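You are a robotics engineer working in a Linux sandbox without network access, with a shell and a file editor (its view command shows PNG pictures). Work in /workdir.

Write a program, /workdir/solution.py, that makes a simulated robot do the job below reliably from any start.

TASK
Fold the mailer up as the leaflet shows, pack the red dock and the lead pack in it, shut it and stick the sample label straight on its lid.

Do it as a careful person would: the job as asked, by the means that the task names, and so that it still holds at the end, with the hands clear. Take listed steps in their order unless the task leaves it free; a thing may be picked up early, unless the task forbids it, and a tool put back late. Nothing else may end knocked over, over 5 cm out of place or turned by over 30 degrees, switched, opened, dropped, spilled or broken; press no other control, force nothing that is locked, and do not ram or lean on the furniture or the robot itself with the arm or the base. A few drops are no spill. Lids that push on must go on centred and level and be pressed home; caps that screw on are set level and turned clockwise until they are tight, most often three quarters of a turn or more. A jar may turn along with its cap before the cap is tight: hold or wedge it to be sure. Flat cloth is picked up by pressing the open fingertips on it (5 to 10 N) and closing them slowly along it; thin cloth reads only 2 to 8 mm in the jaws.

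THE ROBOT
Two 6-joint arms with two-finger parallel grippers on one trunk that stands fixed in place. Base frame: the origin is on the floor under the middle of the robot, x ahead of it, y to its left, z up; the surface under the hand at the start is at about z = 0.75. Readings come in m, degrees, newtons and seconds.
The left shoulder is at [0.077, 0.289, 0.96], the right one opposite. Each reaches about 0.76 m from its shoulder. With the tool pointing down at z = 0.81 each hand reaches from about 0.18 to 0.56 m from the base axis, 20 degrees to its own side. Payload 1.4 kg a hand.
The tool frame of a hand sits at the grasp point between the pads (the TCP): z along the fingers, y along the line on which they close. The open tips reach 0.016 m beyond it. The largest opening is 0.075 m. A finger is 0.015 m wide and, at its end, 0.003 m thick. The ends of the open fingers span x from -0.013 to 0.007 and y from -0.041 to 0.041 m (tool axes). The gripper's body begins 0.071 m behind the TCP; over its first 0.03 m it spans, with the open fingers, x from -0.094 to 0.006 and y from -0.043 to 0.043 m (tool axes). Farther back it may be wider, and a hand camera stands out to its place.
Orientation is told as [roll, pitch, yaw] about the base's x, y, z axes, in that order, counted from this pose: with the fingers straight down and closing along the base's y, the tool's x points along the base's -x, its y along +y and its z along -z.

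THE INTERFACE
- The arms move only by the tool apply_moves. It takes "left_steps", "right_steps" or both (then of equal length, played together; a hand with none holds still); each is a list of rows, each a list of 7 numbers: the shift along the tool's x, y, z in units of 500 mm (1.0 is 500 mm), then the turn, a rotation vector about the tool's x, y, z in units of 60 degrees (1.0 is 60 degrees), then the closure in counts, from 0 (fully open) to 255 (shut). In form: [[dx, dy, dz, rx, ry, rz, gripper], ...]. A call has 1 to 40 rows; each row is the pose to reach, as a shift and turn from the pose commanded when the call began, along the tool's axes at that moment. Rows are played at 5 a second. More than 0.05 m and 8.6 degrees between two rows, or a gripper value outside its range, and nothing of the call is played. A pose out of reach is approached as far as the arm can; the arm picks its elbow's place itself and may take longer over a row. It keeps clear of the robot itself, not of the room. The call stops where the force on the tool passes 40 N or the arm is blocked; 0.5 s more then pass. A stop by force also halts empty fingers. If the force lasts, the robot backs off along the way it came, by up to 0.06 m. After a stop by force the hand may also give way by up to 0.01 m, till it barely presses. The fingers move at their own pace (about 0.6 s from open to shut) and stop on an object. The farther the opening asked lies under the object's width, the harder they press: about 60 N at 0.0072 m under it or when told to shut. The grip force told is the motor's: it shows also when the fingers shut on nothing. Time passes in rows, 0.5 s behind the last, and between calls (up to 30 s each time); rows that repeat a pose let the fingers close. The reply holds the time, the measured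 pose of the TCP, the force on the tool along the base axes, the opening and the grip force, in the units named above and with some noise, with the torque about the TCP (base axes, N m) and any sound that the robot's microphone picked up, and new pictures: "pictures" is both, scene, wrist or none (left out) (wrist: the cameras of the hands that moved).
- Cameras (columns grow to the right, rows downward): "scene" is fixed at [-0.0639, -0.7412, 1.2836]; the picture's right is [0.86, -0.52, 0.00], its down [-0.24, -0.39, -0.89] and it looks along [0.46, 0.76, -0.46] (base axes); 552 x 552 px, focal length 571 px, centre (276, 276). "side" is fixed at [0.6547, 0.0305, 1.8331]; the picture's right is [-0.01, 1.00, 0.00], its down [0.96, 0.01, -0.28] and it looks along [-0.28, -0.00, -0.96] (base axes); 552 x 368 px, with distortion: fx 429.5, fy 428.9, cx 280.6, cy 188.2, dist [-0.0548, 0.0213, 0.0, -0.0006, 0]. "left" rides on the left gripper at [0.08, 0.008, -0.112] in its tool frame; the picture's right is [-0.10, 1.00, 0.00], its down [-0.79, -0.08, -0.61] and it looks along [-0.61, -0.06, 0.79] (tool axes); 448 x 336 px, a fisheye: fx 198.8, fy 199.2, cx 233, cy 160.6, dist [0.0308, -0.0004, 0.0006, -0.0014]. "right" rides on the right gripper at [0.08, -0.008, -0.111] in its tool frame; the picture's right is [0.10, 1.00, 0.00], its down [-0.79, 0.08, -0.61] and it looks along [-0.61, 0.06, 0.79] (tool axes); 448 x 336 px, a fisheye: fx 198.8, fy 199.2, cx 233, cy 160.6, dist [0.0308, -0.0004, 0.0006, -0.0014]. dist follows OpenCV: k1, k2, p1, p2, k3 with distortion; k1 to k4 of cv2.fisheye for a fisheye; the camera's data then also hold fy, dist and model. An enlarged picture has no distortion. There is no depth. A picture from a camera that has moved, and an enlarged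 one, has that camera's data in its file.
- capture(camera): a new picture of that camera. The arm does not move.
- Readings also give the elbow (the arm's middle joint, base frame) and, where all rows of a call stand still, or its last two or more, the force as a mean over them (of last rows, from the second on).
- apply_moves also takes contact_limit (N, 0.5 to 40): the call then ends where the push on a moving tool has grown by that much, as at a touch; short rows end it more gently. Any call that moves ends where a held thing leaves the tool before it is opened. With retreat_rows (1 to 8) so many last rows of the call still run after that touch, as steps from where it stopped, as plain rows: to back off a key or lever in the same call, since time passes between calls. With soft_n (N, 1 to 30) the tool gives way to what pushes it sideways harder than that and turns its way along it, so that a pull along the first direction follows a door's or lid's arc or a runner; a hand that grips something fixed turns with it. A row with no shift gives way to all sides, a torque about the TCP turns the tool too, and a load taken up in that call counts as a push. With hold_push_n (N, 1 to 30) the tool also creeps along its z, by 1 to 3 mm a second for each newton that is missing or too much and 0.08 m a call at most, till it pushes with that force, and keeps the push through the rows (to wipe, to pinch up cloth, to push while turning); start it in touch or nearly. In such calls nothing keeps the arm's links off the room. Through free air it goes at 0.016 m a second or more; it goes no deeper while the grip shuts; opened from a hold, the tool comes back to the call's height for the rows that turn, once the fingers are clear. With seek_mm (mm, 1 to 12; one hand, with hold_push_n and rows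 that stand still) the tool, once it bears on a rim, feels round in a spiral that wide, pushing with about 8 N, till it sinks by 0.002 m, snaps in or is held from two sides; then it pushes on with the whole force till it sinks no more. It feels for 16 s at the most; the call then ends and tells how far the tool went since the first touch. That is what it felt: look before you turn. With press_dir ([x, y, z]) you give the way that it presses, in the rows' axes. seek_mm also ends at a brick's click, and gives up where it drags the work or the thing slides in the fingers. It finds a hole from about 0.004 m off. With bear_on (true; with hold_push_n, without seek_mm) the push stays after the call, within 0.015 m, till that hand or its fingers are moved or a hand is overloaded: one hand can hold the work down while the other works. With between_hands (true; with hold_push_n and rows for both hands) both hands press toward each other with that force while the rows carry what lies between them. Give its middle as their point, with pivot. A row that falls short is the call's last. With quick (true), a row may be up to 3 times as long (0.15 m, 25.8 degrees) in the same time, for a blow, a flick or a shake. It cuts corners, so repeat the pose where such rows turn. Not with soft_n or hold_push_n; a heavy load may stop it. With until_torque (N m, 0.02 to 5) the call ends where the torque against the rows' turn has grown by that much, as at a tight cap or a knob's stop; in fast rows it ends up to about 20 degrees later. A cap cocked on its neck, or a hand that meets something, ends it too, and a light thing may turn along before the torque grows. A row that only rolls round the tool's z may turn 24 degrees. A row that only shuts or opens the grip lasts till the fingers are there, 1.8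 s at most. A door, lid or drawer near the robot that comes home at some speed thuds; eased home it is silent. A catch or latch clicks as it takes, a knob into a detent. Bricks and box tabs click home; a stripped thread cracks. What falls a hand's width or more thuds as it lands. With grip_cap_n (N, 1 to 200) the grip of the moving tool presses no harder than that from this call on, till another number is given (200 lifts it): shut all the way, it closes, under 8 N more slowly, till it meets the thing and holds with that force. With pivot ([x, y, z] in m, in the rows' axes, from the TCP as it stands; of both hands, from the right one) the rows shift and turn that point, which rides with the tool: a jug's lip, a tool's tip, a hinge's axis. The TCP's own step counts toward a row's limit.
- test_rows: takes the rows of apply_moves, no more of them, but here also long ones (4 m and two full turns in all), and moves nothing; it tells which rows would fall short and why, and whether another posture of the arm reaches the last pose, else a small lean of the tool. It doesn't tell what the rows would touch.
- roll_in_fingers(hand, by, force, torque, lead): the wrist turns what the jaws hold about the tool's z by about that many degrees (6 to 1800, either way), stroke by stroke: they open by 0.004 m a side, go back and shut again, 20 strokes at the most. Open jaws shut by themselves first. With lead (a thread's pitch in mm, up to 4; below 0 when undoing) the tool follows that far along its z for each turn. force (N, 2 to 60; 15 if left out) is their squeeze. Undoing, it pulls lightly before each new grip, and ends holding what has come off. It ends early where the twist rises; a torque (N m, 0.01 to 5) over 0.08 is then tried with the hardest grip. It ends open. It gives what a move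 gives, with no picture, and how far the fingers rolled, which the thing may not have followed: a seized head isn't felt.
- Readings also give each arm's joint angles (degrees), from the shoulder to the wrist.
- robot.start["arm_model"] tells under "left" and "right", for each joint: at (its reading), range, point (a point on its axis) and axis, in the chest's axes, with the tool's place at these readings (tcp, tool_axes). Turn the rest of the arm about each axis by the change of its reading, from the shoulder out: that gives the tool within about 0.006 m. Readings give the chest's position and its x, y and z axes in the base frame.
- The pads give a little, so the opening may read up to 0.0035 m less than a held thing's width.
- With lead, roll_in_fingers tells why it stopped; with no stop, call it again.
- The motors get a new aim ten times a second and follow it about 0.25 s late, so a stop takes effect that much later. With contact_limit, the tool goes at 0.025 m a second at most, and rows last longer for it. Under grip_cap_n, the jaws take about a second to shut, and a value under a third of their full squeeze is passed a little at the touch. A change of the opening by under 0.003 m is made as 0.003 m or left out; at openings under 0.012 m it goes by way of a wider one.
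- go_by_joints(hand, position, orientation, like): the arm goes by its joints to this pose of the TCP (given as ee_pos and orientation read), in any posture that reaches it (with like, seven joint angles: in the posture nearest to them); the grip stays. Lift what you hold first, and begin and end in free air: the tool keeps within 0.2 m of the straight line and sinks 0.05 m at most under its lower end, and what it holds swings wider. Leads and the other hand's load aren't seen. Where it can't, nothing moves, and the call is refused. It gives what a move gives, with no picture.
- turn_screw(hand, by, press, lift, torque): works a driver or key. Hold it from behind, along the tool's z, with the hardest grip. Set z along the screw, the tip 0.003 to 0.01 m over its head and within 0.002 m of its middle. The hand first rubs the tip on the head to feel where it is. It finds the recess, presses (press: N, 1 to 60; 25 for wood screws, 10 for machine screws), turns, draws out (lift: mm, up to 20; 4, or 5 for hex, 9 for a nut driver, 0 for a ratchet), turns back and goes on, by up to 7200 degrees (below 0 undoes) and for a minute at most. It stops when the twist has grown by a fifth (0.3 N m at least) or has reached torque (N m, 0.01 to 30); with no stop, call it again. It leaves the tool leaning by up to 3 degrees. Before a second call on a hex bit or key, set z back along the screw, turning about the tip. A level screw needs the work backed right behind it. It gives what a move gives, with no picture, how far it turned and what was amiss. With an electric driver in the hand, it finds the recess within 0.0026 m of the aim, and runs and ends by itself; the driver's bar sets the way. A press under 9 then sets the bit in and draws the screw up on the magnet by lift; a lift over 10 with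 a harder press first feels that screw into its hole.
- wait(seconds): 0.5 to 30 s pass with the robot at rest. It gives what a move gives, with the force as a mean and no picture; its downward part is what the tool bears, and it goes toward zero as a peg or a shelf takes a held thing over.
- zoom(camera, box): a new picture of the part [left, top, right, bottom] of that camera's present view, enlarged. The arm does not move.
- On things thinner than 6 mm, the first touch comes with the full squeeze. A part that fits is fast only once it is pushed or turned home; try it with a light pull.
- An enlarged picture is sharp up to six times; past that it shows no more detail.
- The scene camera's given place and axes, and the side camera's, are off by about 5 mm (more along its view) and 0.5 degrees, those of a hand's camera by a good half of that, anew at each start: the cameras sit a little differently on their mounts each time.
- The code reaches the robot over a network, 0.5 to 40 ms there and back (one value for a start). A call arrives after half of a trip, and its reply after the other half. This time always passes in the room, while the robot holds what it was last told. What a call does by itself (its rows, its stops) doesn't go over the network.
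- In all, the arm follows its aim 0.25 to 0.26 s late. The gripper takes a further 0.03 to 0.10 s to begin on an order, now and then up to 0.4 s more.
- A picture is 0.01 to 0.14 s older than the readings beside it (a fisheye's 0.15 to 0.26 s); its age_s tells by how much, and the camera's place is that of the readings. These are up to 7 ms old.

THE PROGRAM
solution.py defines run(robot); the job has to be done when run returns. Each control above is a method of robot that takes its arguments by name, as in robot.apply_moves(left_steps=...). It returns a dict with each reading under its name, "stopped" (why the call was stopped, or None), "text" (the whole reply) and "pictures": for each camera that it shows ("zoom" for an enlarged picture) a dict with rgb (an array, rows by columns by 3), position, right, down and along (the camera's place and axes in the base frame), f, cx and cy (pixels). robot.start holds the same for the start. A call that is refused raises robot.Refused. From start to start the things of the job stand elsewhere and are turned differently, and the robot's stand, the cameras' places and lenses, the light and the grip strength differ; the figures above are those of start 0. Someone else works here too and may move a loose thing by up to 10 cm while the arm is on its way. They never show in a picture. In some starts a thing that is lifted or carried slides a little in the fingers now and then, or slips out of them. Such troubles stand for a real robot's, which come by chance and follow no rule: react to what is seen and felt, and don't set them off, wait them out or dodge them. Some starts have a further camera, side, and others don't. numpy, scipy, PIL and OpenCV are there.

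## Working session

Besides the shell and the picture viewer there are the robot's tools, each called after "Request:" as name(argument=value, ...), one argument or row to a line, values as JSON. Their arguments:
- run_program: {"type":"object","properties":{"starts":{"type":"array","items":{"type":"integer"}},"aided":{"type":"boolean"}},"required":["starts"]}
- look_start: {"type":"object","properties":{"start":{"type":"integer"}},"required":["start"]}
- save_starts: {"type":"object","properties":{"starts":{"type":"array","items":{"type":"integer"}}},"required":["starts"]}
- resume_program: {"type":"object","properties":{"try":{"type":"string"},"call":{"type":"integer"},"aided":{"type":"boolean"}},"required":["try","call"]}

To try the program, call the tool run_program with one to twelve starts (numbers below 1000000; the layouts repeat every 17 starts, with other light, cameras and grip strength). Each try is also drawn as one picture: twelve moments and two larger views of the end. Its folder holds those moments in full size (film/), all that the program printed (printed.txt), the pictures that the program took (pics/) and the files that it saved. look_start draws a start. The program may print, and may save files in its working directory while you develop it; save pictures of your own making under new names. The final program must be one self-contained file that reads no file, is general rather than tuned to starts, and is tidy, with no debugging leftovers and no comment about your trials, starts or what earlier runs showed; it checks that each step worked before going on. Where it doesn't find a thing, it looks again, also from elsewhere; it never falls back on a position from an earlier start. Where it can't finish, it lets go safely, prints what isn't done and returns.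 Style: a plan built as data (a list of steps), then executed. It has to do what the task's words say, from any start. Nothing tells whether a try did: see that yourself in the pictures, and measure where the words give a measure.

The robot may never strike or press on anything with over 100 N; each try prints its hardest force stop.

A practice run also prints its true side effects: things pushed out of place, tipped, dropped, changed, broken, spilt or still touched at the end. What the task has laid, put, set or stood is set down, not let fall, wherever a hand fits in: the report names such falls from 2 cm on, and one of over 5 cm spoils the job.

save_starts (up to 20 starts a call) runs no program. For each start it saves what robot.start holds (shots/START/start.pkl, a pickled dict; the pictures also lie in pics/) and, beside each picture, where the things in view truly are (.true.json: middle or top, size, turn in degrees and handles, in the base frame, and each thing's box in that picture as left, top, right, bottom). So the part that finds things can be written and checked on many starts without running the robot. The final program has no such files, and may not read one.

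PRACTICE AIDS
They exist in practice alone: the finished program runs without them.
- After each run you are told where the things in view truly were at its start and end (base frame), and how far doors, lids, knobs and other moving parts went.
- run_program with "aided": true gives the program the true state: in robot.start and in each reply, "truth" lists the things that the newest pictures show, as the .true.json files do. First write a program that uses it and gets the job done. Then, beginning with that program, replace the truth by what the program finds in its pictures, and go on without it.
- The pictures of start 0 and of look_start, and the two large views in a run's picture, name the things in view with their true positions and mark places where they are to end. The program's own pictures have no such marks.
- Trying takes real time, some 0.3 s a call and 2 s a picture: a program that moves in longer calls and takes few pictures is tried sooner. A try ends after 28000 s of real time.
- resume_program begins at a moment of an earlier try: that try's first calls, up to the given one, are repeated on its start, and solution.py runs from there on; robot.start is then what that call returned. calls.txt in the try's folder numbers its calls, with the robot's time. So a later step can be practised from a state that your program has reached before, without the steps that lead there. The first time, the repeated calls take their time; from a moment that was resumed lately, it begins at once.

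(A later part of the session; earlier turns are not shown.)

Request:
run_program(
  starts=[170,185,186,188,190,191,193,195,196,197,199,200],
  aided=true,
)

```text
start 170: the program ran to its end; ended at 1233 s after 677 calls; force stops 0; side effects: none; picture: runs/120_start170/film.png
truly, at the start (base frame, m): mailer middle [0.377, 0.041, 0.751], turned -106.0 degrees; red dock middle [0.244, -0.265, 0.778], turned -106.0 degrees; mailer inside top [0.381, 0.04, 0.752], turned -106.0 degrees; lead pack middle [0.332, -0.296, 0.764], turned -112.0 degrees; sample label middle [0.466, 0.32, 0.825], turned -70.0 degrees; mailer left front ear middle [0.326, 0.161, 0.751], turned to -0.0 degrees (shut 90.0, open 0.0); mailer front wall middle [0.297, 0.064, 0.751], turned to 0.0 degrees (shut 90.0, open 0.0); mailer left outer wall middle [0.407, 0.15, 0.751], turned to -0.0 degrees (shut 90.0, open 0.0); mailer right inner wall middle [0.327, -0.133, 0.751], turned to -0.0 degrees (shut 90.0, open 0.0); mailer left wall top middle [0.417, 0.183, 0.751], turned to -0.0 degrees (shut 90.0, open 0.0); mailer right wall top middle [0.336, -0.1, 0.751], turned to -0.0 degrees (shut 90.0, open 0.0); mailer left inner wall middle [0.426, 0.215, 0.751], turned to -0.0 degrees (shut 90.0, open 0.0); mailer right outer wall middle [0.346, -0.067, 0.751], turned to -0.0 degrees (shut 90.0, open 0.0); mailer right front ear middle [0.271, -0.033, 0.751], turned to -0.0 degrees (shut 90.0, open 0.0); sample tray middle [0.286, -0.28, 0.756], turned -109.0 degrees; mailer left back ear middle [0.482, 0.116, 0.751], turned to 0.0 degrees (shut 90.0, open 0.0)
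truly, at the end (base frame, m): mailer middle [0.393, -0.019, 0.751], turned -95.0 degrees; red dock middle [0.401, 0.006, 0.776], turned -92.0 degrees; mailer inside top [0.397, -0.019, 0.752], turned -95.0 degrees; lead pack middle [0.394, -0.044, 0.762], turned -94.0 degrees; sample label middle [0.391, -0.04, 0.814], turned -94.0 degrees; sample tray middle [0.286, -0.28, 0.756], turned -109.0 degrees; mailer right wall top middle [0.387, -0.097, 0.815], turned to 95.0 degrees (shut 90.0, open 0.0); mailer left wall top middle [0.4, 0.06, 0.815], turned to 90.4 degrees (shut 90.0, open 0.0); label feeder middle [0.506, 0.335, 0.787], turned -70.0 degrees; mailer left front ear middle [0.371, 0.062, 0.782], turned to 89.5 degrees (shut 90.0, open 0.0); mailer right front ear middle [0.358, -0.095, 0.782], turned to 89.5 degrees (shut 90.0, open 0.0); mailer right outer wall middle [0.387, -0.1, 0.783], turned to 89.6 degrees (shut 90.0, open 0.0); mailer left outer wall middle [0.4, 0.062, 0.783], turned to 89.6 degrees (shut 90.0, open 0.0); mailer right inner wall middle [0.387, -0.095, 0.783], turned to 84.4 degrees (shut 90.0, open 0.0); mailer right lid wing middle [0.388, -0.089, 0.789], turned to 94.6 degrees (shut 90.0, open 0.0); mailer left inner wall middle [0.399, 0.057, 0.784], turned to 88.9 degrees (shut 90.0, open 0.0)
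truly, parts that move: mailer left front ear turns from 90 (shut) to 0 (open) degrees: -0 at the start, -6.4 to 148.2 on the way, 89.5 at the end; mailer front wall turns from 90 (shut) to 0 (open) degrees: 0 at the start, 0 to 141.1 on the way, 89.4 at the end; mailer left outer wall turns from 90 (shut) to 0 (open) degrees: -0 at the start, -0 to 90.4 on the way, 89.6 at the end; mailer right inner wall turns from 90 (shut) to 0 (open) degrees: -0 at the start, -0 to 130.8 on the way, 84.4 at the end; mailer left wall top turns from 90 (shut) to 0 (open) degrees: -0 at the start, -0 to 90.8 on the way, 90.4 at the end; mailer right wall top turns from 90 (shut) to 0 (open) degrees: -0 at the start, -0 to 96.3 on the way, 95 at the end; mailer left inner wall turns from 90 (shut) to 0 (open) degrees: -0 at the start, -0 to 138 on the way, 88.9 at the end; mailer right outer wall turns from 90 (shut) to 0 (open) degrees: -0 at the start, -0 to 94 on the way, 89.6 at the end

start 185: the program ran to its end; ended at 1385 s after 778 calls; force stops 0; side effects: none; picture: runs/120_start185/film.png
truly, at the start (base frame, m): mailer middle [0.344, 0.068, 0.751], turned -74.0 degrees; red dock middle [0.565, -0.26, 0.778], turned 112.0 degrees; mailer inside top [0.347, 0.069, 0.752], turned -74.0 degrees; lead pack middle [0.477, -0.291, 0.764], turned 106.0 degrees; sample label middle [0.384, 0.352, 0.825], turned -101.0 degrees; mailer left outer wall middle [0.312, 0.177, 0.751], turned to -0.0 degrees (shut 90.0, open 0.0); mailer left front ear middle [0.238, 0.143, 0.751], turned to -0.0 degrees (shut 90.0, open 0.0); mailer left wall top middle [0.303, 0.21, 0.751], turned to -0.0 degrees (shut 90.0, open 0.0); mailer left inner wall middle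 [0.294, 0.242, 0.751], turned to -0.0 degrees (shut 90.0, open 0.0); mailer front wall middle [0.264, 0.045, 0.751], turned to 0.0 degrees (shut 90.0, open 0.0); mailer left back ear middle [0.394, 0.187, 0.751], turned to 0.0 degrees (shut 90.0, open 0.0); mailer back wall middle [0.423, 0.091, 0.751], turned to -0.0 degrees (shut 90.0, open 0.0); mailer left lid wing middle [0.476, 0.206, 0.751], turned to 0.0 degrees (shut 90.0, open 0.0); mailer right front ear middle [0.293, -0.051, 0.751], turned to -0.0 degrees (shut 90.0, open 0.0); mailer right outer wall middle [0.375, -0.04, 0.751], turned to -0.0 degrees (shut 90.0, open 0.0); label feeder middle [0.426, 0.344, 0.787], turned -101.0 degrees
truly, at the end (base frame, m): mailer middle [0.397, -0.02, 0.751], turned -94.0 degrees; red dock middle [0.405, 0.003, 0.776], turned 86.0 degrees; mailer inside top [0.401, -0.02, 0.752], turned -94.0 degrees; lead pack middle [0.396, -0.046, 0.762], turned 88.0 degrees; sample label middle [0.393, -0.041, 0.814], turned -94.0 degrees; label feeder middle [0.426, 0.344, 0.787], turned -101.0 degrees; mailer right wall top middle [0.391, -0.098, 0.815], turned to 93.1 degrees (shut 90.0, open 0.0); mailer right front ear middle [0.362, -0.096, 0.782], turned to 89.5 degrees (shut 90.0, open 0.0); mailer right outer wall middle [0.391, -0.101, 0.783], turned to 89.6 degrees (shut 90.0, open 0.0); mailer right lid wing middle [0.392, -0.092, 0.789], turned to 90.5 degrees (shut 90.0, open 0.0); mailer right inner wall middle [0.391, -0.096, 0.784], turned to 86.3 degrees (shut 90.0, open 0.0); mailer left wall top middle [0.403, 0.059, 0.815], turned to 95.0 degrees (shut 90.0, open 0.0); mailer left front ear middle [0.374, 0.061, 0.782], turned to 89.5 degrees (shut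 90.0, open 0.0); mailer left outer wall middle [0.403, 0.061, 0.783], turned to 89.6 degrees (shut 90.0, open 0.0); mailer left lid wing middle [0.403, 0.052, 0.789], turned to 90.8 degrees (shut 90.0, open 0.0); mailer left inner wall middle [0.402, 0.056, 0.783], turned to 84.3 degrees (shut 90.0, open 0.0)
truly, parts that move: mailer left outer wall turns from 90 (shut) to 0 (open) degrees: -0 at the start, -0 to 90.4 on the way, 89.6 at the end; mailer left front ear turns from 90 (shut) to 0 (open) degrees: -0 at the start, -14.2 to 151.2 on the way, 89.5 at the end; mailer left wall top turns from 90 (shut) to 0 (open) degrees: -0 at the start, -0 to 96.4 on the way, 95 at the end; mailer left inner wall turns from 90 (shut) to 0 (open) degrees: -0 at the start, -0 to 139.7 on the way, 84.3 at the end; mailer front wall turns from 90 (shut) to 0 (open) degrees: 0 at the start, 0 to 145.1 on the way, 89.4 at the end; mailer left back ear turns from 90 (shut) to 0 (open) degrees: 0 at the start, -63.5 to 155.7 on the way, 89.5 at the end; mailer back wall turns from 90 (shut) to 0 (open) degrees: -0 at the start, -0 to 159 on the way, 90.9 at the end; mailer left lid wing turns from 90 (shut) to 0 (open) degrees: 0 at the start, 0 to 156.8 on the way, 90.8 at the end
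While trying to raise the front wall: the right hand lost its way.
While trying to raise the front wall: the right hand lost its way.
While trying to raise the front wall: a move fell short: out of reach.

start 186: the program ran to its end; ended at 1640 s after 921 calls; force stops 0; side effects: none; picture: runs/120_start186/film.png
truly, at the start (base frame, m): mailer middle [0.261, 0.347, 0.751], turned -59.0 degrees; red dock middle [0.66, 0.186, 0.778], turned 50.0 degrees; mailer inside top [0.264, 0.349, 0.752], turned -59.0 degrees; lead pack middle [0.591, 0.249, 0.764], turned 44.0 degrees; sample label middle [0.047, 0.607, 0.825], turned -32.0 degrees; mailer right outer wall middle [0.319, 0.25, 0.751], turned to -0.0 degrees (shut 90.0, open 0.0); mailer right inner wall middle [0.354, 0.191, 0.751], turned to -0.0 degrees (shut 90.0, open 0.0); mailer right front ear middle [0.243, 0.218, 0.751], turned to -0.0 degrees (shut 90.0, open 0.0); mailer front wall middle [0.19, 0.304, 0.751], turned to 0.0 degrees (shut 90.0, open 0.0); mailer right wall top middle [0.337, 0.22, 0.751], turned to -0.0 degrees (shut 90.0, open 0.0); mailer right back ear middle [0.383, 0.302, 0.751], turned to 0.0 degrees (shut 90.0, open 0.0); mailer back wall middle [0.332, 0.389, 0.751], turned to -0.0 degrees (shut 90.0, open 0.0); mailer left front ear middle [0.14, 0.391, 0.751], turned to -0.0 degrees (shut 90.0, open 0.0); mailer left outer wall middle [0.203, 0.444, 0.751], turned to -0.0 degrees (shut 90.0, open 0.0); mailer left back ear middle [0.279, 0.475, 0.751], turned to 0.0 degrees (shut 90.0, open 0.0); mailer right lid wing middle [0.453, 0.349, 0.751], turned to 0.0 degrees (shut 90.0, open 0.0)
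truly, at the end (base frame, m): mailer middle [0.414, 0.218, 0.751], turned -88.0 degrees; red dock middle [0.413, 0.238, 0.776], turned 91.0 degrees; mailer inside top [0.418, 0.218, 0.752], turned -88.0 degrees; lead pack middle [0.427, 0.195, 0.762], turned 91.0 degrees; sample label middle [0.412, 0.197, 0.814], turned -88.0 degrees; mailer left wall top middle [0.412, 0.296, 0.815], turned to 94.8 degrees (shut 90.0, open 0.0); mailer lid middle [0.414, 0.218, 0.813], turned to 91.5 degrees (shut 90.0, open 0.0); mailer front wall middle [0.363, 0.216, 0.783], turned to 89.4 degrees (shut 90.0, open 0.0); mailer left front ear middle [0.383, 0.295, 0.782], turned to 89.5 degrees (shut 90.0, open 0.0); mailer tuck flap middle [0.365, 0.216, 0.782], turned to 88.1 degrees (shut 90.0, open 0.0); mailer left lid wing middle [0.413, 0.287, 0.789], turned to 96.5 degrees (shut 90.0, open 0.0); mailer left inner wall middle [0.412, 0.294, 0.783], turned to 84.5 degrees (shut 90.0, open 0.0); mailer left outer wall middle [0.412, 0.299, 0.783], turned to 89.6 degrees (shut 90.0, open 0.0); mailer left back ear middle [0.44, 0.297, 0.781], turned to 89.5 degrees (shut 90.0, open 0.0); mailer right wall top middle [0.416, 0.139, 0.815], turned to 90.9 degrees (shut 90.0, open 0.0); mailer right front ear middle [0.388, 0.138, 0.782], turned to 89.5 degrees (shut 90.0, open 0.0)
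truly, parts that move: mailer right outer wall turns from 90 (shut) to 0 (open) degrees: -0 at the start, -0.1 to 90.5 on the way, 89.6 at the end; mailer right inner wall turns from 90 (shut) to 0 (open) degrees: -0 at the start, -0.7 to 130.3 on the way, 88.4 at the end; mailer right front ear turns from 90 (shut) to 0 (open) degrees: -0 at the start, -18.4 to 152.2 on the way, 89.5 at the end; mailer front wall turns from 90 (shut) to 0 (open) degrees: 0 at the start, 0 to 146 on the way, 89.4 at the end; mailer right wall top turns from 90 (shut) to 0 (open) degrees: -0 at the start, -0.7 to 91.4 on the way, 90.9 at the end; mailer right back ear turns from 90 (shut) to 0 (open) degrees: 0 at the start, -27 to 147.6 on the way, 89.5 at the end; mailer back wall turns from 90 (shut) to 0 (open) degrees: -0 at the start, -0 to 149 on the way, 90.9 at the end; mailer left front ear turns from 90 (shut) to 0 (open) degrees: -0 at the start, -18.4 to 147.6 on the way, 89.5 at the end
While trying to raise the front wall: the right hand lost its way.

start 188: the program ran to its end; ended at 1202 s after 668 calls; force stops 0; side effects: none; picture: runs/120_start188/film.png
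truly, at the start (base frame, m): mailer middle [0.475, 0.033, 0.751], turned -146.0 degrees; red dock middle [0.435, -0.323, 0.778], turned 87.0 degrees; mailer inside top [0.477, 0.03, 0.752], turned -146.0 degrees; lead pack middle [0.342, -0.313, 0.764], turned 81.0 degrees; sample label middle [0.56, 0.38, 0.825], turned -138.0 degrees; mailer right front ear middle [0.346, 0.045, 0.751], turned to -0.0 degrees (shut 90.0, open 0.0); mailer right inner wall middle [0.324, -0.067, 0.751], turned to -0.0 degrees (shut 90.0, open 0.0); mailer right wall top middle [0.352, -0.049, 0.751], turned to -0.0 degrees (shut 90.0, open 0.0); mailer front wall middle [0.429, 0.102, 0.751], turned to 0.0 degrees (shut 90.0, open 0.0); mailer right outer wall middle [0.381, -0.029, 0.751], turned to -0.0 degrees (shut 90.0, open 0.0); mailer right back ear middle [0.436, -0.09, 0.751], turned to 0.0 degrees (shut 90.0, open 0.0); mailer right lid wing middle [0.487, -0.158, 0.751], turned to 0.0 degrees (shut 90.0, open 0.0); sample tray middle [0.39, -0.318, 0.756], turned 84.0 degrees; mailer left front ear middle [0.513, 0.157, 0.751], turned to -0.0 degrees (shut 90.0, open 0.0); mailer back wall middle [0.521, -0.036, 0.751], turned to -0.0 degrees (shut 90.0, open 0.0); mailer left outer wall middle [0.568, 0.096, 0.751], turned to -0.0 degrees (shut 90.0, open 0.0)
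truly, at the end (base frame, m): mailer middle [0.439, -0.003, 0.751], turned -120.0 degrees; red dock middle [0.453, 0.017, 0.776], turned 57.0 degrees; mailer inside top [0.442, -0.005, 0.752], turned -120.0 degrees; sample label middle [0.423, -0.021, 0.814], turned -119.0 degrees; sample tray middle [0.39, -0.318, 0.756], turned 84.0 degrees; mailer right wall top middle [0.399, -0.071, 0.815], turned to 92.0 degrees (shut 90.0, open 0.0); mailer right outer wall middle [0.398, -0.073, 0.783], turned to 89.6 degrees (shut 90.0, open 0.0); mailer right back ear middle [0.424, -0.085, 0.781], turned to 89.5 degrees (shut 90.0, open 0.0); mailer right inner wall middle [0.401, -0.068, 0.784], turned to 87.4 degrees (shut 90.0, open 0.0); mailer right lid wing middle [0.404, -0.064, 0.789], turned to 95.5 degrees (shut 90.0, open 0.0); mailer right front ear middle [0.374, -0.056, 0.782], turned to 89.5 degrees (shut 90.0, open 0.0); mailer left front ear middle [0.453, 0.08, 0.782], turned to 89.5 degrees (shut 90.0, open 0.0); mailer left wall top middle [0.478, 0.065, 0.815], turned to 94.9 degrees (shut 90.0, open 0.0); mailer lid middle [0.439, -0.003, 0.813], turned to 91.5 degrees (shut 90.0, open 0.0); mailer front wall middle [0.395, 0.023, 0.783], turned to 89.4 degrees (shut 90.0, open 0.0); mailer tuck flap middle [0.396, 0.022, 0.782], turned to 88.1 degrees (shut 90.0, open 0.0)
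truly, parts that move: mailer right front ear turns from 90 (shut) to 0 (open) degrees: -0 at the start, -22.1 to 154.2 on the way, 89.5 at the end; mailer right inner wall turns from 90 (shut) to 0 (open) degrees: -0 at the start, -0 to 131.6 on the way, 87.4 at the end; mailer right wall top turns from 90 (shut) to 0 (open) degrees: -0 at the start, -0 to 92.3 on the way, 92 at the end; mailer front wall turns from 90 (shut) to 0 (open) degrees: 0 at the start, 0 to 147.3 on the way, 89.4 at the end; mailer right outer wall turns from 90 (shut) to 0 (open) degrees: -0 at the start, -0 to 90.4 on the way, 89.6 at the end; mailer right back ear turns from 90 (shut) to 0 (open) degrees: 0 at the start, -27.7 to 150.2 on the way, 89.5 at the end; mailer right lid wing turns from 90 (shut) to 0 (open) degrees: 0 at the start, 0 to 164.5 on the way, 95.5 at the end; mailer left front ear turns from 90 (shut) to 0 (open) degrees: -0 at the start, -22.1 to 148.5 on the way, 89.5 at the end
While trying to raise the front wall: the left hand lost its way.

start 190: the program ran to its end; ended at 1250 s after 694 calls; force stops 0; side effects: none; picture: runs/120_start190/film.png
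truly, at the start (base frame, m): mailer middle [0.385, 0.051, 0.751], turned -93.0 degrees; red dock middle [0.487, -0.235, 0.778], turned 164.0 degrees; mailer inside top [0.389, 0.05, 0.752], turned -93.0 degrees; lead pack middle [0.457, -0.323, 0.764], turned 158.0 degrees; sample label middle [0.351, 0.412, 0.825], turned -112.0 degrees; mailer left front ear middle [0.31, 0.156, 0.751], turned to -0.0 degrees (shut 90.0, open 0.0); mailer front wall middle [0.303, 0.055, 0.751], turned to 0.0 degrees (shut 90.0, open 0.0); mailer left outer wall middle [0.391, 0.163, 0.751], turned to -0.0 degrees (shut 90.0, open 0.0); mailer left wall top middle [0.393, 0.198, 0.751], turned to -0.0 degrees (shut 90.0, open 0.0); mailer left inner wall middle [0.395, 0.231, 0.751], turned to -0.0 degrees (shut 90.0, open 0.0); mailer right front ear middle [0.298, -0.046, 0.751], turned to -0.0 degrees (shut 90.0, open 0.0); mailer left back ear middle [0.472, 0.147, 0.751], turned to 0.0 degrees (shut 90.0, open 0.0); mailer back wall middle [0.468, 0.046, 0.751], turned to -0.0 degrees (shut 90.0, open 0.0); mailer right outer wall middle [0.379, -0.062, 0.751], turned to -0.0 degrees (shut 90.0, open 0.0); mailer right wall top middle [0.377, -0.097, 0.751], turned to -0.0 degrees (shut 90.0, open 0.0); mailer right back ear middle [0.461, -0.055, 0.751], turned to 0.0 degrees (shut 90.0, open 0.0)
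truly, at the end (base frame, m): mailer middle [0.404, 0.017, 0.751], turned -115.0 degrees; red dock middle [0.42, 0.038, 0.776], turned 67.0 degrees; mailer inside top [0.407, 0.016, 0.752], turned -115.0 degrees; sample label middle [0.399, 0.0, 0.814], turned -115.0 degrees; label feeder middle [0.391, 0.396, 0.787], turned -112.0 degrees; sample tray middle [0.473, -0.277, 0.756], turned 161.0 degrees; mailer right wall top middle [0.371, -0.054, 0.815], turned to 89.9 degrees (shut 90.0, open 0.0); mailer left front ear middle [0.41, 0.101, 0.782], turned to 89.5 degrees (shut 90.0, open 0.0); mailer left wall top middle [0.437, 0.089, 0.815], turned to 94.8 degrees (shut 90.0, open 0.0); mailer right outer wall middle [0.37, -0.056, 0.783], turned to 89.6 degrees (shut 90.0, open 0.0); mailer right inner wall middle [0.372, -0.052, 0.784], turned to 89.4 degrees (shut 90.0, open 0.0); mailer right lid wing middle [0.375, -0.047, 0.789], turned to 95.5 degrees (shut 90.0, open 0.0); mailer right front ear middle [0.344, -0.042, 0.782], turned to 89.5 degrees (shut 90.0, open 0.0); mailer left outer wall middle [0.438, 0.091, 0.783], turned to 89.6 degrees (shut 90.0, open 0.0); mailer left lid wing middle [0.433, 0.08, 0.789], turned to 96.9 degrees (shut 90.0, open 0.0); mailer left inner wall middle [0.435, 0.086, 0.783], turned to 84.5 degrees (shut 90.0, open 0.0)
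truly, parts that move: mailer left front ear turns from 90 (shut) to 0 (open) degrees: -0 at the start, -9.1 to 150.4 on the way, 89.5 at the end; mailer front wall turns from 90 (shut) to 0 (open) degrees: 0 at the start, 0 to 142.6 on the way, 89.4 at the end; mailer left outer wall turns from 90 (shut) to 0 (open) degrees: -0 at the start, -0 to 90.4 on the way, 89.6 at the end; mailer left wall top turns from 90 (shut) to 0 (open) degrees: -0 at the start, -0 to 96.2 on the way, 94.8 at the end; mailer left inner wall turns from 90 (shut) to 0 (open) degrees: -0 at the start, -0 to 138.8 on the way, 84.5 at the end; mailer right front ear turns from 90 (shut) to 0 (open) degrees: -0 at the start, -9.1 to 150.5 on the way, 89.5 at the end; mailer left back ear turns from 90 (shut) to 0 (open) degrees: 0 at the start, -21.4 to 154.1 on the way, 89.5 at the end; mailer back wall turns from 90 (shut) to 0 (open) degrees: -0 at the start, -0 to 147.1 on the way, 90.9 at the end

start 191: the program ran to its end; ended at 1228 s after 671 calls; force stops 0; side effects: none; picture: runs/120_start191/film.png
truly, at the start (base frame, m): mailer middle [0.376, 0.038, 0.751], turned -108.0 degrees; red dock middle [0.389, -0.325, 0.778], turned 6.0 degrees; mailer inside top [0.38, 0.037, 0.752], turned -108.0 degrees; lead pack middle [0.385, -0.232, 0.764], turned 0.0 degrees; sample label middle [0.296, 0.415, 0.825], turned -99.0 degrees; mailer right inner wall middle [0.32, -0.134, 0.751], turned to -0.0 degrees (shut 90.0, open 0.0); mailer left front ear middle [0.331, 0.159, 0.751], turned to -0.0 degrees (shut 90.0, open 0.0); mailer front wall middle [0.298, 0.064, 0.751], turned to 0.0 degrees (shut 90.0, open 0.0); mailer right wall top middle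 [0.33, -0.102, 0.751], turned to -0.0 degrees (shut 90.0, open 0.0); mailer right outer wall middle [0.341, -0.069, 0.751], turned to -0.0 degrees (shut 90.0, open 0.0); mailer left outer wall middle [0.412, 0.146, 0.751], turned to -0.0 degrees (shut 90.0, open 0.0); mailer right front ear middle [0.268, -0.032, 0.751], turned to -0.0 degrees (shut 90.0, open 0.0); mailer left wall top middle [0.423, 0.178, 0.751], turned to -0.0 degrees (shut 90.0, open 0.0); mailer right back ear middle [0.422, -0.083, 0.751], turned to 0.0 degrees (shut 90.0, open 0.0); sample tray middle [0.387, -0.28, 0.756], turned 3.0 degrees; mailer left inner wall middle [0.433, 0.21, 0.751], turned to -0.0 degrees (shut 90.0, open 0.0)
truly, at the end (base frame, m): mailer middle [0.382, 0.037, 0.751], turned -106.0 degrees; red dock middle [0.394, 0.061, 0.776], turned 76.0 degrees; mailer inside top [0.386, 0.036, 0.752], turned -106.0 degrees; lead pack middle [0.378, 0.014, 0.762], turned -106.0 degrees; sample label middle [0.376, 0.021, 0.814], turned -106.0 degrees; label feeder middle [0.339, 0.408, 0.787], turned -99.0 degrees; sample tray middle [0.387, -0.28, 0.756], turned 3.0 degrees; mailer left wall top middle [0.404, 0.113, 0.815], turned to 94.9 degrees (shut 90.0, open 0.0); mailer left front ear middle [0.376, 0.121, 0.782], turned to 89.5 degrees (shut 90.0, open 0.0); mailer right wall top middle [0.36, -0.038, 0.815], turned to 91.1 degrees (shut 90.0, open 0.0); mailer left outer wall middle [0.404, 0.115, 0.783], turned to 89.6 degrees (shut 90.0, open 0.0); mailer left lid wing middle [0.402, 0.104, 0.789], turned to 97.0 degrees (shut 90.0, open 0.0); mailer left inner wall middle [0.403, 0.11, 0.783], turned to 84.5 degrees (shut 90.0, open 0.0); mailer right outer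 wall middle [0.359, -0.04, 0.783], turned to 89.6 degrees (shut 90.0, open 0.0); mailer right inner wall middle [0.361, -0.035, 0.784], turned to 88.3 degrees (shut 90.0, open 0.0); mailer right front ear middle [0.332, -0.03, 0.782], turned to 89.5 degrees (shut 90.0, open 0.0)
truly, parts that move: mailer right inner wall turns from 90 (shut) to 0 (open) degrees: -0 at the start, -0 to 132.6 on the way, 88.3 at the end; mailer left front ear turns from 90 (shut) to 0 (open) degrees: -0 at the start, -25.1 to 148.2 on the way, 89.5 at the end; mailer front wall turns from 90 (shut) to 0 (open) degrees: 0 at the start, 0 to 148.3 on the way, 89.4 at the end; mailer right wall top turns from 90 (shut) to 0 (open) degrees: -0 at the start, -0 to 91.4 on the way, 91.1 at the end; mailer right outer wall turns from 90 (shut) to 0 (open) degrees: -0 at the start, -0 to 90.4 on the way, 89.6 at the end; mailer left outer wall turns from 90 (shut) to 0 (open) degrees: -0 at the start, -0 to 90.4 on the way, 89.6 at the end; mailer right front ear turns from 90 (shut) to 0 (open) degrees: -0 at the start, -25.1 to 149.8 on the way, 89.5 at the end; mailer left wall top turns from 90 (shut) to 0 (open) degrees: -0 at the start, -0.1 to 96.2 on the way, 94.9 at the end

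start 193: the program ran to its end; ended at 1274 s after 708 calls; force stops 0; side effects: none; picture: runs/120_start193/film.png
truly, at the start (base frame, m): mailer middle [0.362, 0.04, 0.751], turned -59.0 degrees; red dock middle [0.366, -0.193, 0.778], turned -153.0 degrees; mailer inside top [0.366, 0.042, 0.752], turned -59.0 degrees; lead pack middle [0.404, -0.278, 0.764], turned -159.0 degrees; sample label middle [0.334, 0.44, 0.825], turned -112.0 degrees; mailer left wall top middle [0.287, 0.166, 0.751], turned to -0.0 degrees (shut 90.0, open 0.0); mailer left outer wall middle [0.304, 0.136, 0.751], turned to -0.0 degrees (shut 90.0, open 0.0); mailer left inner wall middle [0.269, 0.195, 0.751], turned to -0.0 degrees (shut 90.0, open 0.0); mailer right front ear middle [0.345, -0.089, 0.751], turned to -0.0 degrees (shut 90.0, open 0.0); mailer left back ear middle [0.38, 0.168, 0.751], turned to 0.0 degrees (shut 90.0, open 0.0); mailer left front ear middle [0.241, 0.084, 0.751], turned to -0.0 degrees (shut 90.0, open 0.0); sample tray middle [0.384, -0.234, 0.756], turned -156.0 degrees; mailer front wall middle [0.292, -0.003, 0.751], turned to 0.0 degrees (shut 90.0, open 0.0); mailer right outer wall middle [0.421, -0.057, 0.751], turned to -0.0 degrees (shut 90.0, open 0.0); mailer right wall top middle [0.438, -0.087, 0.751], turned to -0.0 degrees (shut 90.0, open 0.0); mailer right inner wall middle [0.455, -0.116, 0.751], turned to -0.0 degrees (shut 90.0, open 0.0)
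truly, at the end (base frame, m): mailer middle [0.393, 0.007, 0.751], turned -115.0 degrees; red dock middle [0.41, 0.028, 0.776], turned -117.0 degrees; mailer inside top [0.397, 0.006, 0.752], turned -115.0 degrees; lead pack middle [0.388, -0.019, 0.762], turned -114.0 degrees; sample label middle [0.388, -0.013, 0.816], turned -115.0 degrees; sample tray middle [0.385, -0.234, 0.756], turned -156.0 degrees; label feeder middle [0.374, 0.424, 0.787], turned -112.0 degrees; mailer left wall top middle [0.426, 0.079, 0.815], turned to 94.9 degrees (shut 90.0, open 0.0); mailer left front ear middle [0.4, 0.091, 0.782], turned to 89.5 degrees (shut 90.0, open 0.0); mailer right wall top middle [0.36, -0.064, 0.815], turned to 93.3 degrees (shut 90.0, open 0.0); mailer left lid wing middle [0.423, 0.072, 0.791], turned to 92.1 degrees (shut 90.0, open 0.0); mailer left outer wall middle [0.427, 0.081, 0.783], turned to 89.6 degrees (shut 90.0, open 0.0); mailer left inner wall middle [0.425, 0.076, 0.783], turned to 84.5 degrees (shut 90.0, open 0.0); mailer right outer wall middle [0.359, -0.066, 0.783], turned to 89.6 degrees (shut 90.0, open 0.0); mailer right back ear middle [0.386, -0.076, 0.781], turned to 89.5 degrees (shut 90.0, open 0.0); mailer right lid wing middle [0.364, -0.057, 0.791], turned to 94.9 degrees (shut 90.0, open 0.0)
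truly, parts that move: mailer left wall top turns from 90 (shut) to 0 (open) degrees: -0 at the start, -2.4 to 96.2 on the way, 94.9 at the end; mailer left outer wall turns from 90 (shut) to 0 (open) degrees: -0 at the start, -0 to 90.4 on the way, 89.6 at the end; mailer left inner wall turns from 90 (shut) to 0 (open) degrees: -0 at the start, -0.4 to 139.2 on the way, 84.5 at the end; mailer right front ear turns from 90 (shut) to 0 (open) degrees: -0 at the start, -13.8 to 153.3 on the way, 89.5 at the end; mailer left back ear turns from 90 (shut) to 0 (open) degrees: 0 at the start, -39.5 to 158.8 on the way, 89.5 at the end; mailer left front ear turns from 90 (shut) to 0 (open) degrees: -0 at the start, -13.8 to 147 on the way, 89.5 at the end; mailer front wall turns from 90 (shut) to 0 (open) degrees: 0 at the start, 0 to 144.9 on the way, 89.4 at the end; mailer right outer wall turns from 90 (shut) to 0 (open) degrees: -0 at the start, -0 to 90.6 on the way, 89.6 at the end
While trying to lift a wing: the left hand lost its way.
While trying to kink the right flap: the right hand lost its way.
While trying to kink the left flap: the left hand lost its way.

start 195: the program ran to its end; ended at 725 s after 419 calls; force stops 0; side effects: none; picture: runs/120_start195/film.png
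truly, at the start (base frame, m): mailer middle [0.282, -0.112, 0.751], turned -110.0 degrees; red dock middle [0.356, -0.444, 0.778], turned 68.0 degrees; mailer inside top [0.285, -0.113, 0.752], turned -110.0 degrees; lead pack middle [0.272, -0.404, 0.764], turned 62.0 degrees; sample label middle [0.439, 0.224, 0.825], turned -112.0 degrees; mailer left front ear middle [0.239, 0.011, 0.751], turned to -0.0 degrees (shut 90.0, open 0.0); mailer left outer wall middle [0.32, -0.005, 0.751], turned to -0.0 degrees (shut 90.0, open 0.0); mailer left wall top middle [0.331, 0.027, 0.751], turned to -0.0 degrees (shut 90.0, open 0.0); mailer right inner wall middle [0.221, -0.282, 0.751], turned to -0.0 degrees (shut 90.0, open 0.0); mailer left inner wall middle [0.342, 0.059, 0.751], turned to -0.0 degrees (shut 90.0, open 0.0); sample tray middle [0.315, -0.424, 0.756], turned 65.0 degrees; mailer right wall top middle [0.232, -0.25, 0.751], turned to -0.0 degrees (shut 90.0, open 0.0); mailer front wall middle [0.204, -0.084, 0.751], turned to 0.0 degrees (shut 90.0, open 0.0); mailer right back ear middle [0.324, -0.234, 0.751], turned to 0.0 degrees (shut 90.0, open 0.0); mailer right outer wall middle [0.244, -0.218, 0.751], turned to -0.0 degrees (shut 90.0, open 0.0); mailer left back ear middle [0.392, -0.044, 0.751], turned to 0.0 degrees (shut 90.0, open 0.0)
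truly, at the end (base frame, m): mailer middle [0.368, -0.047, 0.78], turned -85.0 degrees; red dock middle [0.356, -0.444, 0.778], turned 68.0 degrees; mailer inside top [0.371, -0.047, 0.779], turned -85.0 degrees; lead pack middle [0.272, -0.404, 0.764], turned 62.0 degrees; sample label middle [0.439, 0.224, 0.825], turned -112.0 degrees; mailer right wall top middle [0.408, -0.165, 0.823], turned to 40.4 degrees (shut 90.0, open 0.0); mailer right front ear middle [0.366, -0.126, 0.827], turned to 89.1 degrees (shut 90.0, open 0.0); mailer right inner wall middle [0.413, -0.135, 0.833], turned to 68.9 degrees (shut 90.0, open 0.0); mailer right outer wall middle [0.391, -0.146, 0.801], turned to 51.3 degrees (shut 90.0, open 0.0); mailer left inner wall middle [0.353, 0.133, 0.782], turned to 0.6 degrees (shut 90.0, open 0.0); sample tray middle [0.315, -0.424, 0.756], turned 65.0 degrees; mailer front wall middle [0.34, -0.049, 0.838], turned to 80.7 degrees (shut 90.0, open 0.0); mailer right back ear middle [0.426, -0.123, 0.787], turned to 84.5 degrees (shut 90.0, open 0.0); mailer left wall top middle [0.356, 0.1, 0.781], turned to 0.7 degrees (shut 90.0, open 0.0); label feeder middle [0.479, 0.207, 0.787], turned -112.0 degrees; mailer left outer wall middle [0.358, 0.066, 0.78], turned to 0.7 degrees (shut 90.0, open 0.0)
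truly, parts that move: mailer left front ear turns from 90 (shut) to 0 (open) degrees: -0 at the start, -8.1 to 150.4 on the way, 89 at the end; mailer left outer wall turns from 90 (shut) to 0 (open) degrees: -0 at the start, -0 to 0.8 on the way, 0.7 at the end; mailer left wall top turns from 90 (shut) to 0 (open) degrees: -0 at the start, -0 to 0.7 on the way, 0.7 at the end; mailer right inner wall turns from 90 (shut) to 0 (open) degrees: -0 at the start, -0 to 128.4 on the way, 68.9 at the end; mailer left inner wall turns from 90 (shut) to 0 (open) degrees: -0 at the start, -0 to 0.6 on the way, 0.6 at the end; mailer right wall top turns from 90 (shut) to 0 (open) degrees: -0 at the start, -2 to 73.8 on the way, 40.4 at the end; mailer front wall turns from 90 (shut) to 0 (open) degrees: 0 at the start, 0 to 142 on the way, 80.7 at the end; mailer right back ear turns from 90 (shut) to 0 (open) degrees: 0 at the start, -24.1 to 155.1 on the way, 84.5 at the end
While trying to raise the front wall: the right hand lost its way.
Stopped: the mailer cannot be made out. Not done: roll in the right wall, kink the left flap, straighten the front wall, straighten the back wall, roll in the left wall, bend the tuck, bend the left wing, crease the left wing, bend the right wing, crease the right wing, place the mailer for packing, pack the pack, pack the dock, crease the left wing anew, crease the right wing anew, place the mailer for the label, stand the lid up, shut the lid, stick the label on, press the label down.

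start 196: the program ran to its end; ended at 1193 s after 656 calls; force stops 0; side effects: none; picture: runs/120_start196/film.png
truly, at the start (base frame, m): mailer middle [0.413, 0.03, 0.751], turned -87.0 degrees; red dock middle [0.404, -0.253, 0.779], turned 143.0 degrees; mailer inside top [0.417, 0.03, 0.752], turned -87.0 degrees; lead pack middle [0.344, -0.325, 0.765], turned 137.0 degrees; sample label middle [0.396, 0.39, 0.825], turned -60.0 degrees; mailer right front ear middle [0.337, -0.075, 0.751], turned to 0.0 degrees (shut 90.0, open 0.0); mailer left front ear middle [0.327, 0.127, 0.751], turned to 0.0 degrees (shut 90.0, open 0.0); mailer front wall middle [0.331, 0.026, 0.751], turned to 0.0 degrees (shut 90.0, open 0.0); mailer right wall top middle [0.421, -0.117, 0.751], turned to -0.1 degrees (shut 90.0, open 0.0); mailer left outer wall middle [0.407, 0.143, 0.751], turned to 0.0 degrees (shut 90.0, open 0.0); mailer right outer wall middle [0.419, -0.083, 0.751], turned to 0.1 degrees (shut 90.0, open 0.0); mailer right inner wall middle [0.423, -0.15, 0.751], turned to -0.1 degrees (shut 90.0, open 0.0); mailer left wall top middle [0.406, 0.177, 0.751], turned to -0.0 degrees (shut 90.0, open 0.0); mailer left inner wall middle [0.404, 0.211, 0.751], turned to -0.0 degrees (shut 90.0, open 0.0); mailer left back ear middle [0.489, 0.135, 0.751], turned to -0.0 degrees (shut 90.0, open 0.0); sample tray middle [0.375, -0.288, 0.757], turned 140.0 degrees
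truly, at the end (base frame, m): mailer middle [0.357, 0.026, 0.751], turned -82.0 degrees; red dock middle [0.362, 0.052, 0.776], turned 98.0 degrees; sample label middle [0.358, 0.004, 0.814], turned -82.0 degrees; sample tray middle [0.374, -0.287, 0.756], turned 141.0 degrees; mailer left wall top middle [0.346, 0.104, 0.815], turned to 90.6 degrees (shut 90.0, open 0.0); mailer left outer wall middle [0.345, 0.106, 0.783], turned to 89.6 degrees (shut 90.0, open 0.0); mailer left front ear middle [0.317, 0.1, 0.782], turned to 89.5 degrees (shut 90.0, open 0.0); mailer left lid wing middle [0.347, 0.098, 0.789], turned to 90.8 degrees (shut 90.0, open 0.0); mailer left inner wall middle [0.346, 0.101, 0.784], turned to 88.7 degrees (shut 90.0, open 0.0); label feeder middle [0.434, 0.411, 0.787], turned -60.0 degrees; mailer left back ear middle [0.374, 0.108, 0.781], turned to 89.5 degrees (shut 90.0, open 0.0); mailer right wall top middle [0.368, -0.052, 0.815], turned to 95.0 degrees (shut 90.0, open 0.0); mailer right front ear middle [0.34, -0.056, 0.782], turned to 89.5 degrees (shut 90.0, open 0.0); mailer right outer wall middle [0.369, -0.054, 0.783], turned to 89.6 degrees (shut 90.0, open 0.0); mailer right inner wall middle [0.368, -0.049, 0.783], turned to 84.3 degrees (shut 90.0, open 0.0); mailer right lid wing middle [0.368, -0.043, 0.789], turned to 95.5 degrees (shut 90.0, open 0.0)
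truly, parts that move: mailer right front ear turns from 90 (shut) to 0 (open) degrees: 0 at the start, -8.8 to 149.5 on the way, 89.5 at the end; mailer left front ear turns from 90 (shut) to 0 (open) degrees: 0 at the start, -8.8 to 149.9 on the way, 89.5 at the end; mailer front wall turns from 90 (shut) to 0 (open) degrees: 0 at the start, 0 to 142.4 on the way, 89.4 at the end; mailer right wall top turns from 90 (shut) to 0 (open) degrees: -0.1 at the start, -0.2 to 96.3 on the way, 95 at the end; mailer left outer wall turns from 90 (shut) to 0 (open) degrees: 0 at the start, 0 to 90.4 on the way, 89.6 at the end; mailer right outer wall turns from 90 (shut) to 0 (open) degrees: 0.1 at the start, -2.2 to 90.7 on the way, 89.6 at the end; mailer right inner wall turns from 90 (shut) to 0 (open) degrees: -0.1 at the start, -0.1 to 129.8 on the way, 84.3 at the end; mailer left wall top turns from 90 (shut) to 0 (open) degrees: -0 at the start, -0 to 90.9 on the way, 90.6 at the end

start 197: the program ran to its end; ended at 1197 s after 671 calls; force stops 1, the hardest at 46 N; side effects: none; picture: runs/120_start197/film.png
truly, at the start (base frame, m): mailer middle [0.288, 0.114, 0.751], turned -62.0 degrees; red dock middle [0.484, -0.221, 0.778], turned 28.0 degrees; mailer inside top [0.291, 0.116, 0.752], turned -62.0 degrees; lead pack middle [0.445, -0.137, 0.764], turned 22.0 degrees; sample label middle [0.218, 0.475, 0.825], turned -91.0 degrees; mailer left back ear middle [0.312, 0.241, 0.751], turned to 0.0 degrees (shut 90.0, open 0.0); mailer left outer wall middle [0.235, 0.214, 0.751], turned to -0.0 degrees (shut 90.0, open 0.0); mailer left lid wing middle [0.389, 0.277, 0.751], turned to 0.0 degrees (shut 90.0, open 0.0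); mailer left wall top middle [0.219, 0.244, 0.751], turned to -0.0 degrees (shut 90.0, open 0.0); mailer left inner wall middle [0.203, 0.273, 0.751], turned to -0.0 degrees (shut 90.0, open 0.0); mailer back wall middle [0.361, 0.153, 0.751], turned to -0.0 degrees (shut 90.0, open 0.0); mailer lid middle [0.434, 0.191, 0.751], turned to -0.0 degrees (shut 90.0, open 0.0); mailer left front ear middle [0.169, 0.165, 0.751], turned to -0.0 degrees (shut 90.0, open 0.0); label feeder middle [0.261, 0.474, 0.787], turned -91.0 degrees; mailer front wall middle [0.215, 0.075, 0.751], turned to 0.0 degrees (shut 90.0, open 0.0); mailer tuck flap middle [0.503, 0.228, 0.751], turned to -0.0 degrees (shut 90.0, open 0.0)
truly, at the end (base frame, m): mailer middle [0.415, 0.139, 0.751], turned -95.0 degrees; red dock middle [0.424, 0.164, 0.776], turned 87.0 degrees; mailer inside top [0.419, 0.139, 0.752], turned -95.0 degrees; lead pack middle [0.424, 0.114, 0.762], turned -95.0 degrees; sample label middle [0.417, 0.123, 0.814], turned -95.0 degrees; mailer left wall top middle [0.421, 0.217, 0.815], turned to 95.2 degrees (shut 90.0, open 0.0); mailer left front ear middle [0.393, 0.22, 0.782], turned to 89.5 degrees (shut 90.0, open 0.0); mailer left lid wing middle [0.421, 0.209, 0.789], turned to 95.5 degrees (shut 90.0, open 0.0); mailer left outer wall middle [0.422, 0.22, 0.783], turned to 89.6 degrees (shut 90.0, open 0.0); mailer left inner wall middle [0.421, 0.214, 0.783], turned to 84.2 degrees (shut 90.0, open 0.0); mailer front wall middle [0.364, 0.143, 0.783], turned to 89.4 degrees (shut 90.0, open 0.0); mailer tuck flap middle [0.366, 0.143, 0.782], turned to 88.1 degrees (shut 90.0, open 0.0); mailer lid middle [0.415, 0.139, 0.813], turned to 91.5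 degrees (shut 90.0, open 0.0); mailer left back ear middle [0.449, 0.215, 0.781], turned to 89.5 degrees (shut 90.0, open 0.0); label feeder middle [0.261, 0.474, 0.787], turned -91.0 degrees; sample tray middle [0.465, -0.18, 0.756], turned 25.0 degrees
truly, parts that move: mailer left back ear turns from 90 (shut) to 0 (open) degrees: 0 at the start, -27.7 to 145.8 on the way, 89.5 at the end; mailer left outer wall turns from 90 (shut) to 0 (open) degrees: -0 at the start, -0 to 90.4 on the way, 89.6 at the end; mailer left lid wing turns from 90 (shut) to 0 (open) degrees: 0 at the start, 0 to 164.6 on the way, 95.5 at the end; mailer left wall top turns from 90 (shut) to 0 (open) degrees: -0 at the start, -2.3 to 96.5 on the way, 95.2 at the end; mailer left inner wall turns from 90 (shut) to 0 (open) degrees: -0 at the start, -0 to 137.5 on the way, 84.2 at the end; mailer back wall turns from 90 (shut) to 0 (open) degrees: -0 at the start, -0 to 150.3 on the way, 90.9 at the end; mailer lid turns from 90 (shut) to 0 (open) degrees: -0 at the start, -95.4 to 91.5 on the way, 91.5 at the end; mailer left front ear turns from 90 (shut) to 0 (open) degrees: -0 at the start, -32.9 to 145.3 on the way, 89.5 at the end
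While trying to bend the right wing: a move fell short: stopped in row 14 (left hand): the force on the tool passed its limit at 46 N (the readings are from after the stop); the commanded pose is now the measured one.

start 199: the program ran to its end; ended at 1263 s after 698 calls; force stops 1, the hardest at 43 N; side effects: none; picture: runs/120_start199/film.png
truly, at the start (base frame, m): mailer middle [0.405, 0.094, 0.751], turned -108.0 degrees; red dock middle [0.565, -0.183, 0.778], turned 82.0 degrees; mailer inside top [0.409, 0.093, 0.752], turned -108.0 degrees; lead pack middle [0.474, -0.165, 0.764], turned 76.0 degrees; sample label middle [0.412, 0.49, 0.825], turned -84.0 degrees; mailer front wall middle [0.327, 0.12, 0.751], turned to 0.0 degrees (shut 90.0, open 0.0); mailer left front ear middle [0.36, 0.215, 0.751], turned to -0.0 degrees (shut 90.0, open 0.0); mailer right front ear middle [0.297, 0.024, 0.751], turned to -0.0 degrees (shut 90.0, open 0.0); mailer left outer wall middle [0.441, 0.201, 0.751], turned to -0.0 degrees (shut 90.0, open 0.0); mailer left wall top middle [0.451, 0.234, 0.751], turned to -0.0 degrees (shut 90.0, open 0.0); mailer right outer wall middle [0.37, -0.013, 0.751], turned to -0.0 degrees (shut 90.0, open 0.0); mailer left inner wall middle [0.462, 0.266, 0.751], turned to -0.0 degrees (shut 90.0, open 0.0); mailer back wall middle [0.484, 0.068, 0.751], turned to -0.0 degrees (shut 90.0, open 0.0); mailer right wall top middle [0.359, -0.046, 0.751], turned to -0.0 degrees (shut 90.0, open 0.0); mailer left back ear middle [0.514, 0.164, 0.751], turned to 0.0 degrees (shut 90.0, open 0.0); mailer right inner wall middle [0.349, -0.078, 0.751], turned to -0.0 degrees (shut 90.0, open 0.0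)
truly, at the end (base frame, m): mailer middle [0.36, 0.202, 0.751], turned -118.0 degrees; red dock middle [0.375, 0.228, 0.776], turned 64.0 degrees; lead pack middle [0.352, 0.185, 0.762], turned 61.0 degrees; sample label middle [0.351, 0.186, 0.814], turned -118.0 degrees; mailer lid middle [0.36, 0.202, 0.813], turned to 91.4 degrees (shut 90.0, open 0.0); mailer left wall top middle [0.397, 0.271, 0.815], turned to 95.0 degrees (shut 90.0, open 0.0); mailer front wall middle [0.315, 0.226, 0.783], turned to 89.4 degrees (shut 90.0, open 0.0); mailer tuck flap middle [0.316, 0.226, 0.782], turned to 88.2 degrees (shut 90.0, open 0.0); mailer left front ear middle [0.372, 0.285, 0.782], turned to 89.5 degrees (shut 90.0, open 0.0); mailer left lid wing middle [0.395, 0.266, 0.789], turned to 90.1 degrees (shut 90.0, open 0.0); mailer left inner wall middle [0.396, 0.269, 0.783], turned to 84.3 degrees (shut 90.0, open 0.0); mailer left outer wall middle [0.398, 0.273, 0.783], turned to 89.6 degrees (shut 90.0, open 0.0); mailer right wall top middle [0.322, 0.133, 0.815], turned to 91.0 degrees (shut 90.0, open 0.0); mailer right front ear middle [0.297, 0.147, 0.782], turned to 89.5 degrees (shut 90.0, open 0.0); mailer right lid wing middle [0.327, 0.14, 0.789], turned to 95.3 degrees (shut 90.0, open 0.0); mailer left back ear middle [0.422, 0.258, 0.781], turned to 89.5 degrees (shut 90.0, open 0.0)
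truly, parts that move: mailer front wall turns from 90 (shut) to 0 (open) degrees: 0 at the start, 0 to 141.3 on the way, 89.4 at the end; mailer left front ear turns from 90 (shut) to 0 (open) degrees: -0 at the start, -6.7 to 146.5 on the way, 89.5 at the end; mailer right front ear turns from 90 (shut) to 0 (open) degrees: -0 at the start, -6.7 to 150.9 on the way, 89.5 at the end; mailer left outer wall turns from 90 (shut) to 0 (open) degrees: -0 at the start, -0 to 90.4 on the way, 89.6 at the end; mailer left wall top turns from 90 (shut) to 0 (open) degrees: -0 at the start, -0 to 96.2 on the way, 95 at the end; mailer right outer wall turns from 90 (shut) to 0 (open) degrees: -0 at the start, -0 to 91.2 on the way, 89.6 at the end; mailer left inner wall turns from 90 (shut) to 0 (open) degrees: -0 at the start, -0 to 135.2 on the way, 84.3 at the end; mailer back wall turns from 90 (shut) to 0 (open) degrees: -0 at the start, -0 to 152.2 on the way, 90.9 at the end
While trying to crease the right wing: a move fell short: stopped in row 22 (left hand): the force on the tool passed its limit at 43 N (the readings are from after the stop); the commanded pose is now the measured one.
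While trying to pack the pack: the pack is not where it was.

start 200: the program ran to its end; ended at 1194 s after 648 calls; force stops 0; side effects: none; picture: runs/120_start200/film.png
truly, at the start (base frame, m): mailer middle [0.408, 0.088, 0.751], turned -99.0 degrees; red dock middle [0.361, -0.295, 0.778], turned -69.0 degrees; mailer inside top [0.412, 0.087, 0.752], turned -99.0 degrees; lead pack middle [0.449, -0.267, 0.764], turned -75.0 degrees; sample label middle [0.302, 0.393, 0.825], turned -52.0 degrees; mailer front wall middle [0.326, 0.102, 0.751], turned to 0.0 degrees (shut 90.0, open 0.0); mailer left front ear middle [0.344, 0.201, 0.751], turned to -0.0 degrees (shut 90.0, open 0.0); mailer right inner wall middle [0.378, -0.09, 0.751], turned to -0.0 degrees (shut 90.0, open 0.0); mailer right wall top middle [0.384, -0.057, 0.751], turned to -0.0 degrees (shut 90.0, open 0.0); mailer left outer wall middle [0.426, 0.2, 0.751], turned to -0.0 degrees (shut 90.0, open 0.0); mailer right front ear middle [0.311, 0.002, 0.751], turned to -0.0 degrees (shut 90.0, open 0.0); mailer right outer wall middle [0.389, -0.023, 0.751], turned to -0.0 degrees (shut 90.0, open 0.0); mailer left wall top middle [0.432, 0.233, 0.751], turned to -0.0 degrees (shut 90.0, open 0.0); sample tray middle [0.404, -0.282, 0.756], turned -72.0 degrees; mailer left inner wall middle [0.438, 0.266, 0.751], turned to -0.0 degrees (shut 90.0, open 0.0); mailer back wall middle [0.49, 0.074, 0.751], turned to -0.0 degrees (shut 90.0, open 0.0)
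truly, at the end (base frame, m): mailer middle [0.366, -0.003, 0.751], turned -91.0 degrees; red dock middle [0.375, 0.022, 0.776], turned -91.0 degrees; mailer inside top [0.37, -0.003, 0.752], turned -91.0 degrees; lead pack middle [0.368, -0.028, 0.762], turned -92.0 degrees; sample label middle [0.369, -0.024, 0.814], turned -91.0 degrees; label feeder middle [0.335, 0.419, 0.787], turned -52.0 degrees; sample tray middle [0.404, -0.282, 0.756], turned -72.0 degrees; mailer right wall top middle [0.365, -0.081, 0.815], turned to 95.0 degrees (shut 90.0, open 0.0); mailer right front ear middle [0.336, -0.081, 0.782], turned to 89.5 degrees (shut 90.0, open 0.0); mailer right outer wall middle [0.365, -0.084, 0.783], turned to 89.6 degrees (shut 90.0, open 0.0); mailer left wall top middle [0.367, 0.076, 0.815], turned to 91.0 degrees (shut 90.0, open 0.0); mailer right inner wall middle [0.365, -0.078, 0.783], turned to 84.3 degrees (shut 90.0, open 0.0); mailer right lid wing middle [0.366, -0.073, 0.789], turned to 95.6 degrees (shut 90.0, open 0.0); mailer right back ear middle [0.393, -0.082, 0.781], turned to 89.5 degrees (shut 90.0, open 0.0); mailer left front ear middle [0.338, 0.076, 0.782], turned to 89.5 degrees (shut 90.0, open 0.0); mailer left outer wall middle [0.367, 0.078, 0.783], turned to 89.6 degrees (shut 90.0, open 0.0)
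truly, parts that move: mailer front wall turns from 90 (shut) to 0 (open) degrees: 0 at the start, 0 to 150.1 on the way, 89.4 at the end; mailer left front ear turns from 90 (shut) to 0 (open) degrees: -0 at the start, -27.7 to 149.3 on the way, 89.5 at the end; mailer right inner wall turns from 90 (shut) to 0 (open) degrees: -0 at the start, -0 to 131.7 on the way, 84.3 at the end; mailer right wall top turns from 90 (shut) to 0 (open) degrees: -0 at the start, -0 to 96.2 on the way, 95 at the end; mailer left outer wall turns from 90 (shut) to 0 (open) degrees: -0 at the start, -0 to 90.4 on the way, 89.6 at the end; mailer right front ear turns from 90 (shut) to 0 (open) degrees: -0 at the start, -27.7 to 150.2 on the way, 89.5 at the end; mailer right outer wall turns from 90 (shut) to 0 (open) degrees: -0 at the start, -0 to 90.4 on the way, 89.6 at the end; mailer left wall top turns from 90 (shut) to 0 (open) degrees: -0 at the start, -0 to 91.3 on the way, 91 at the end
```

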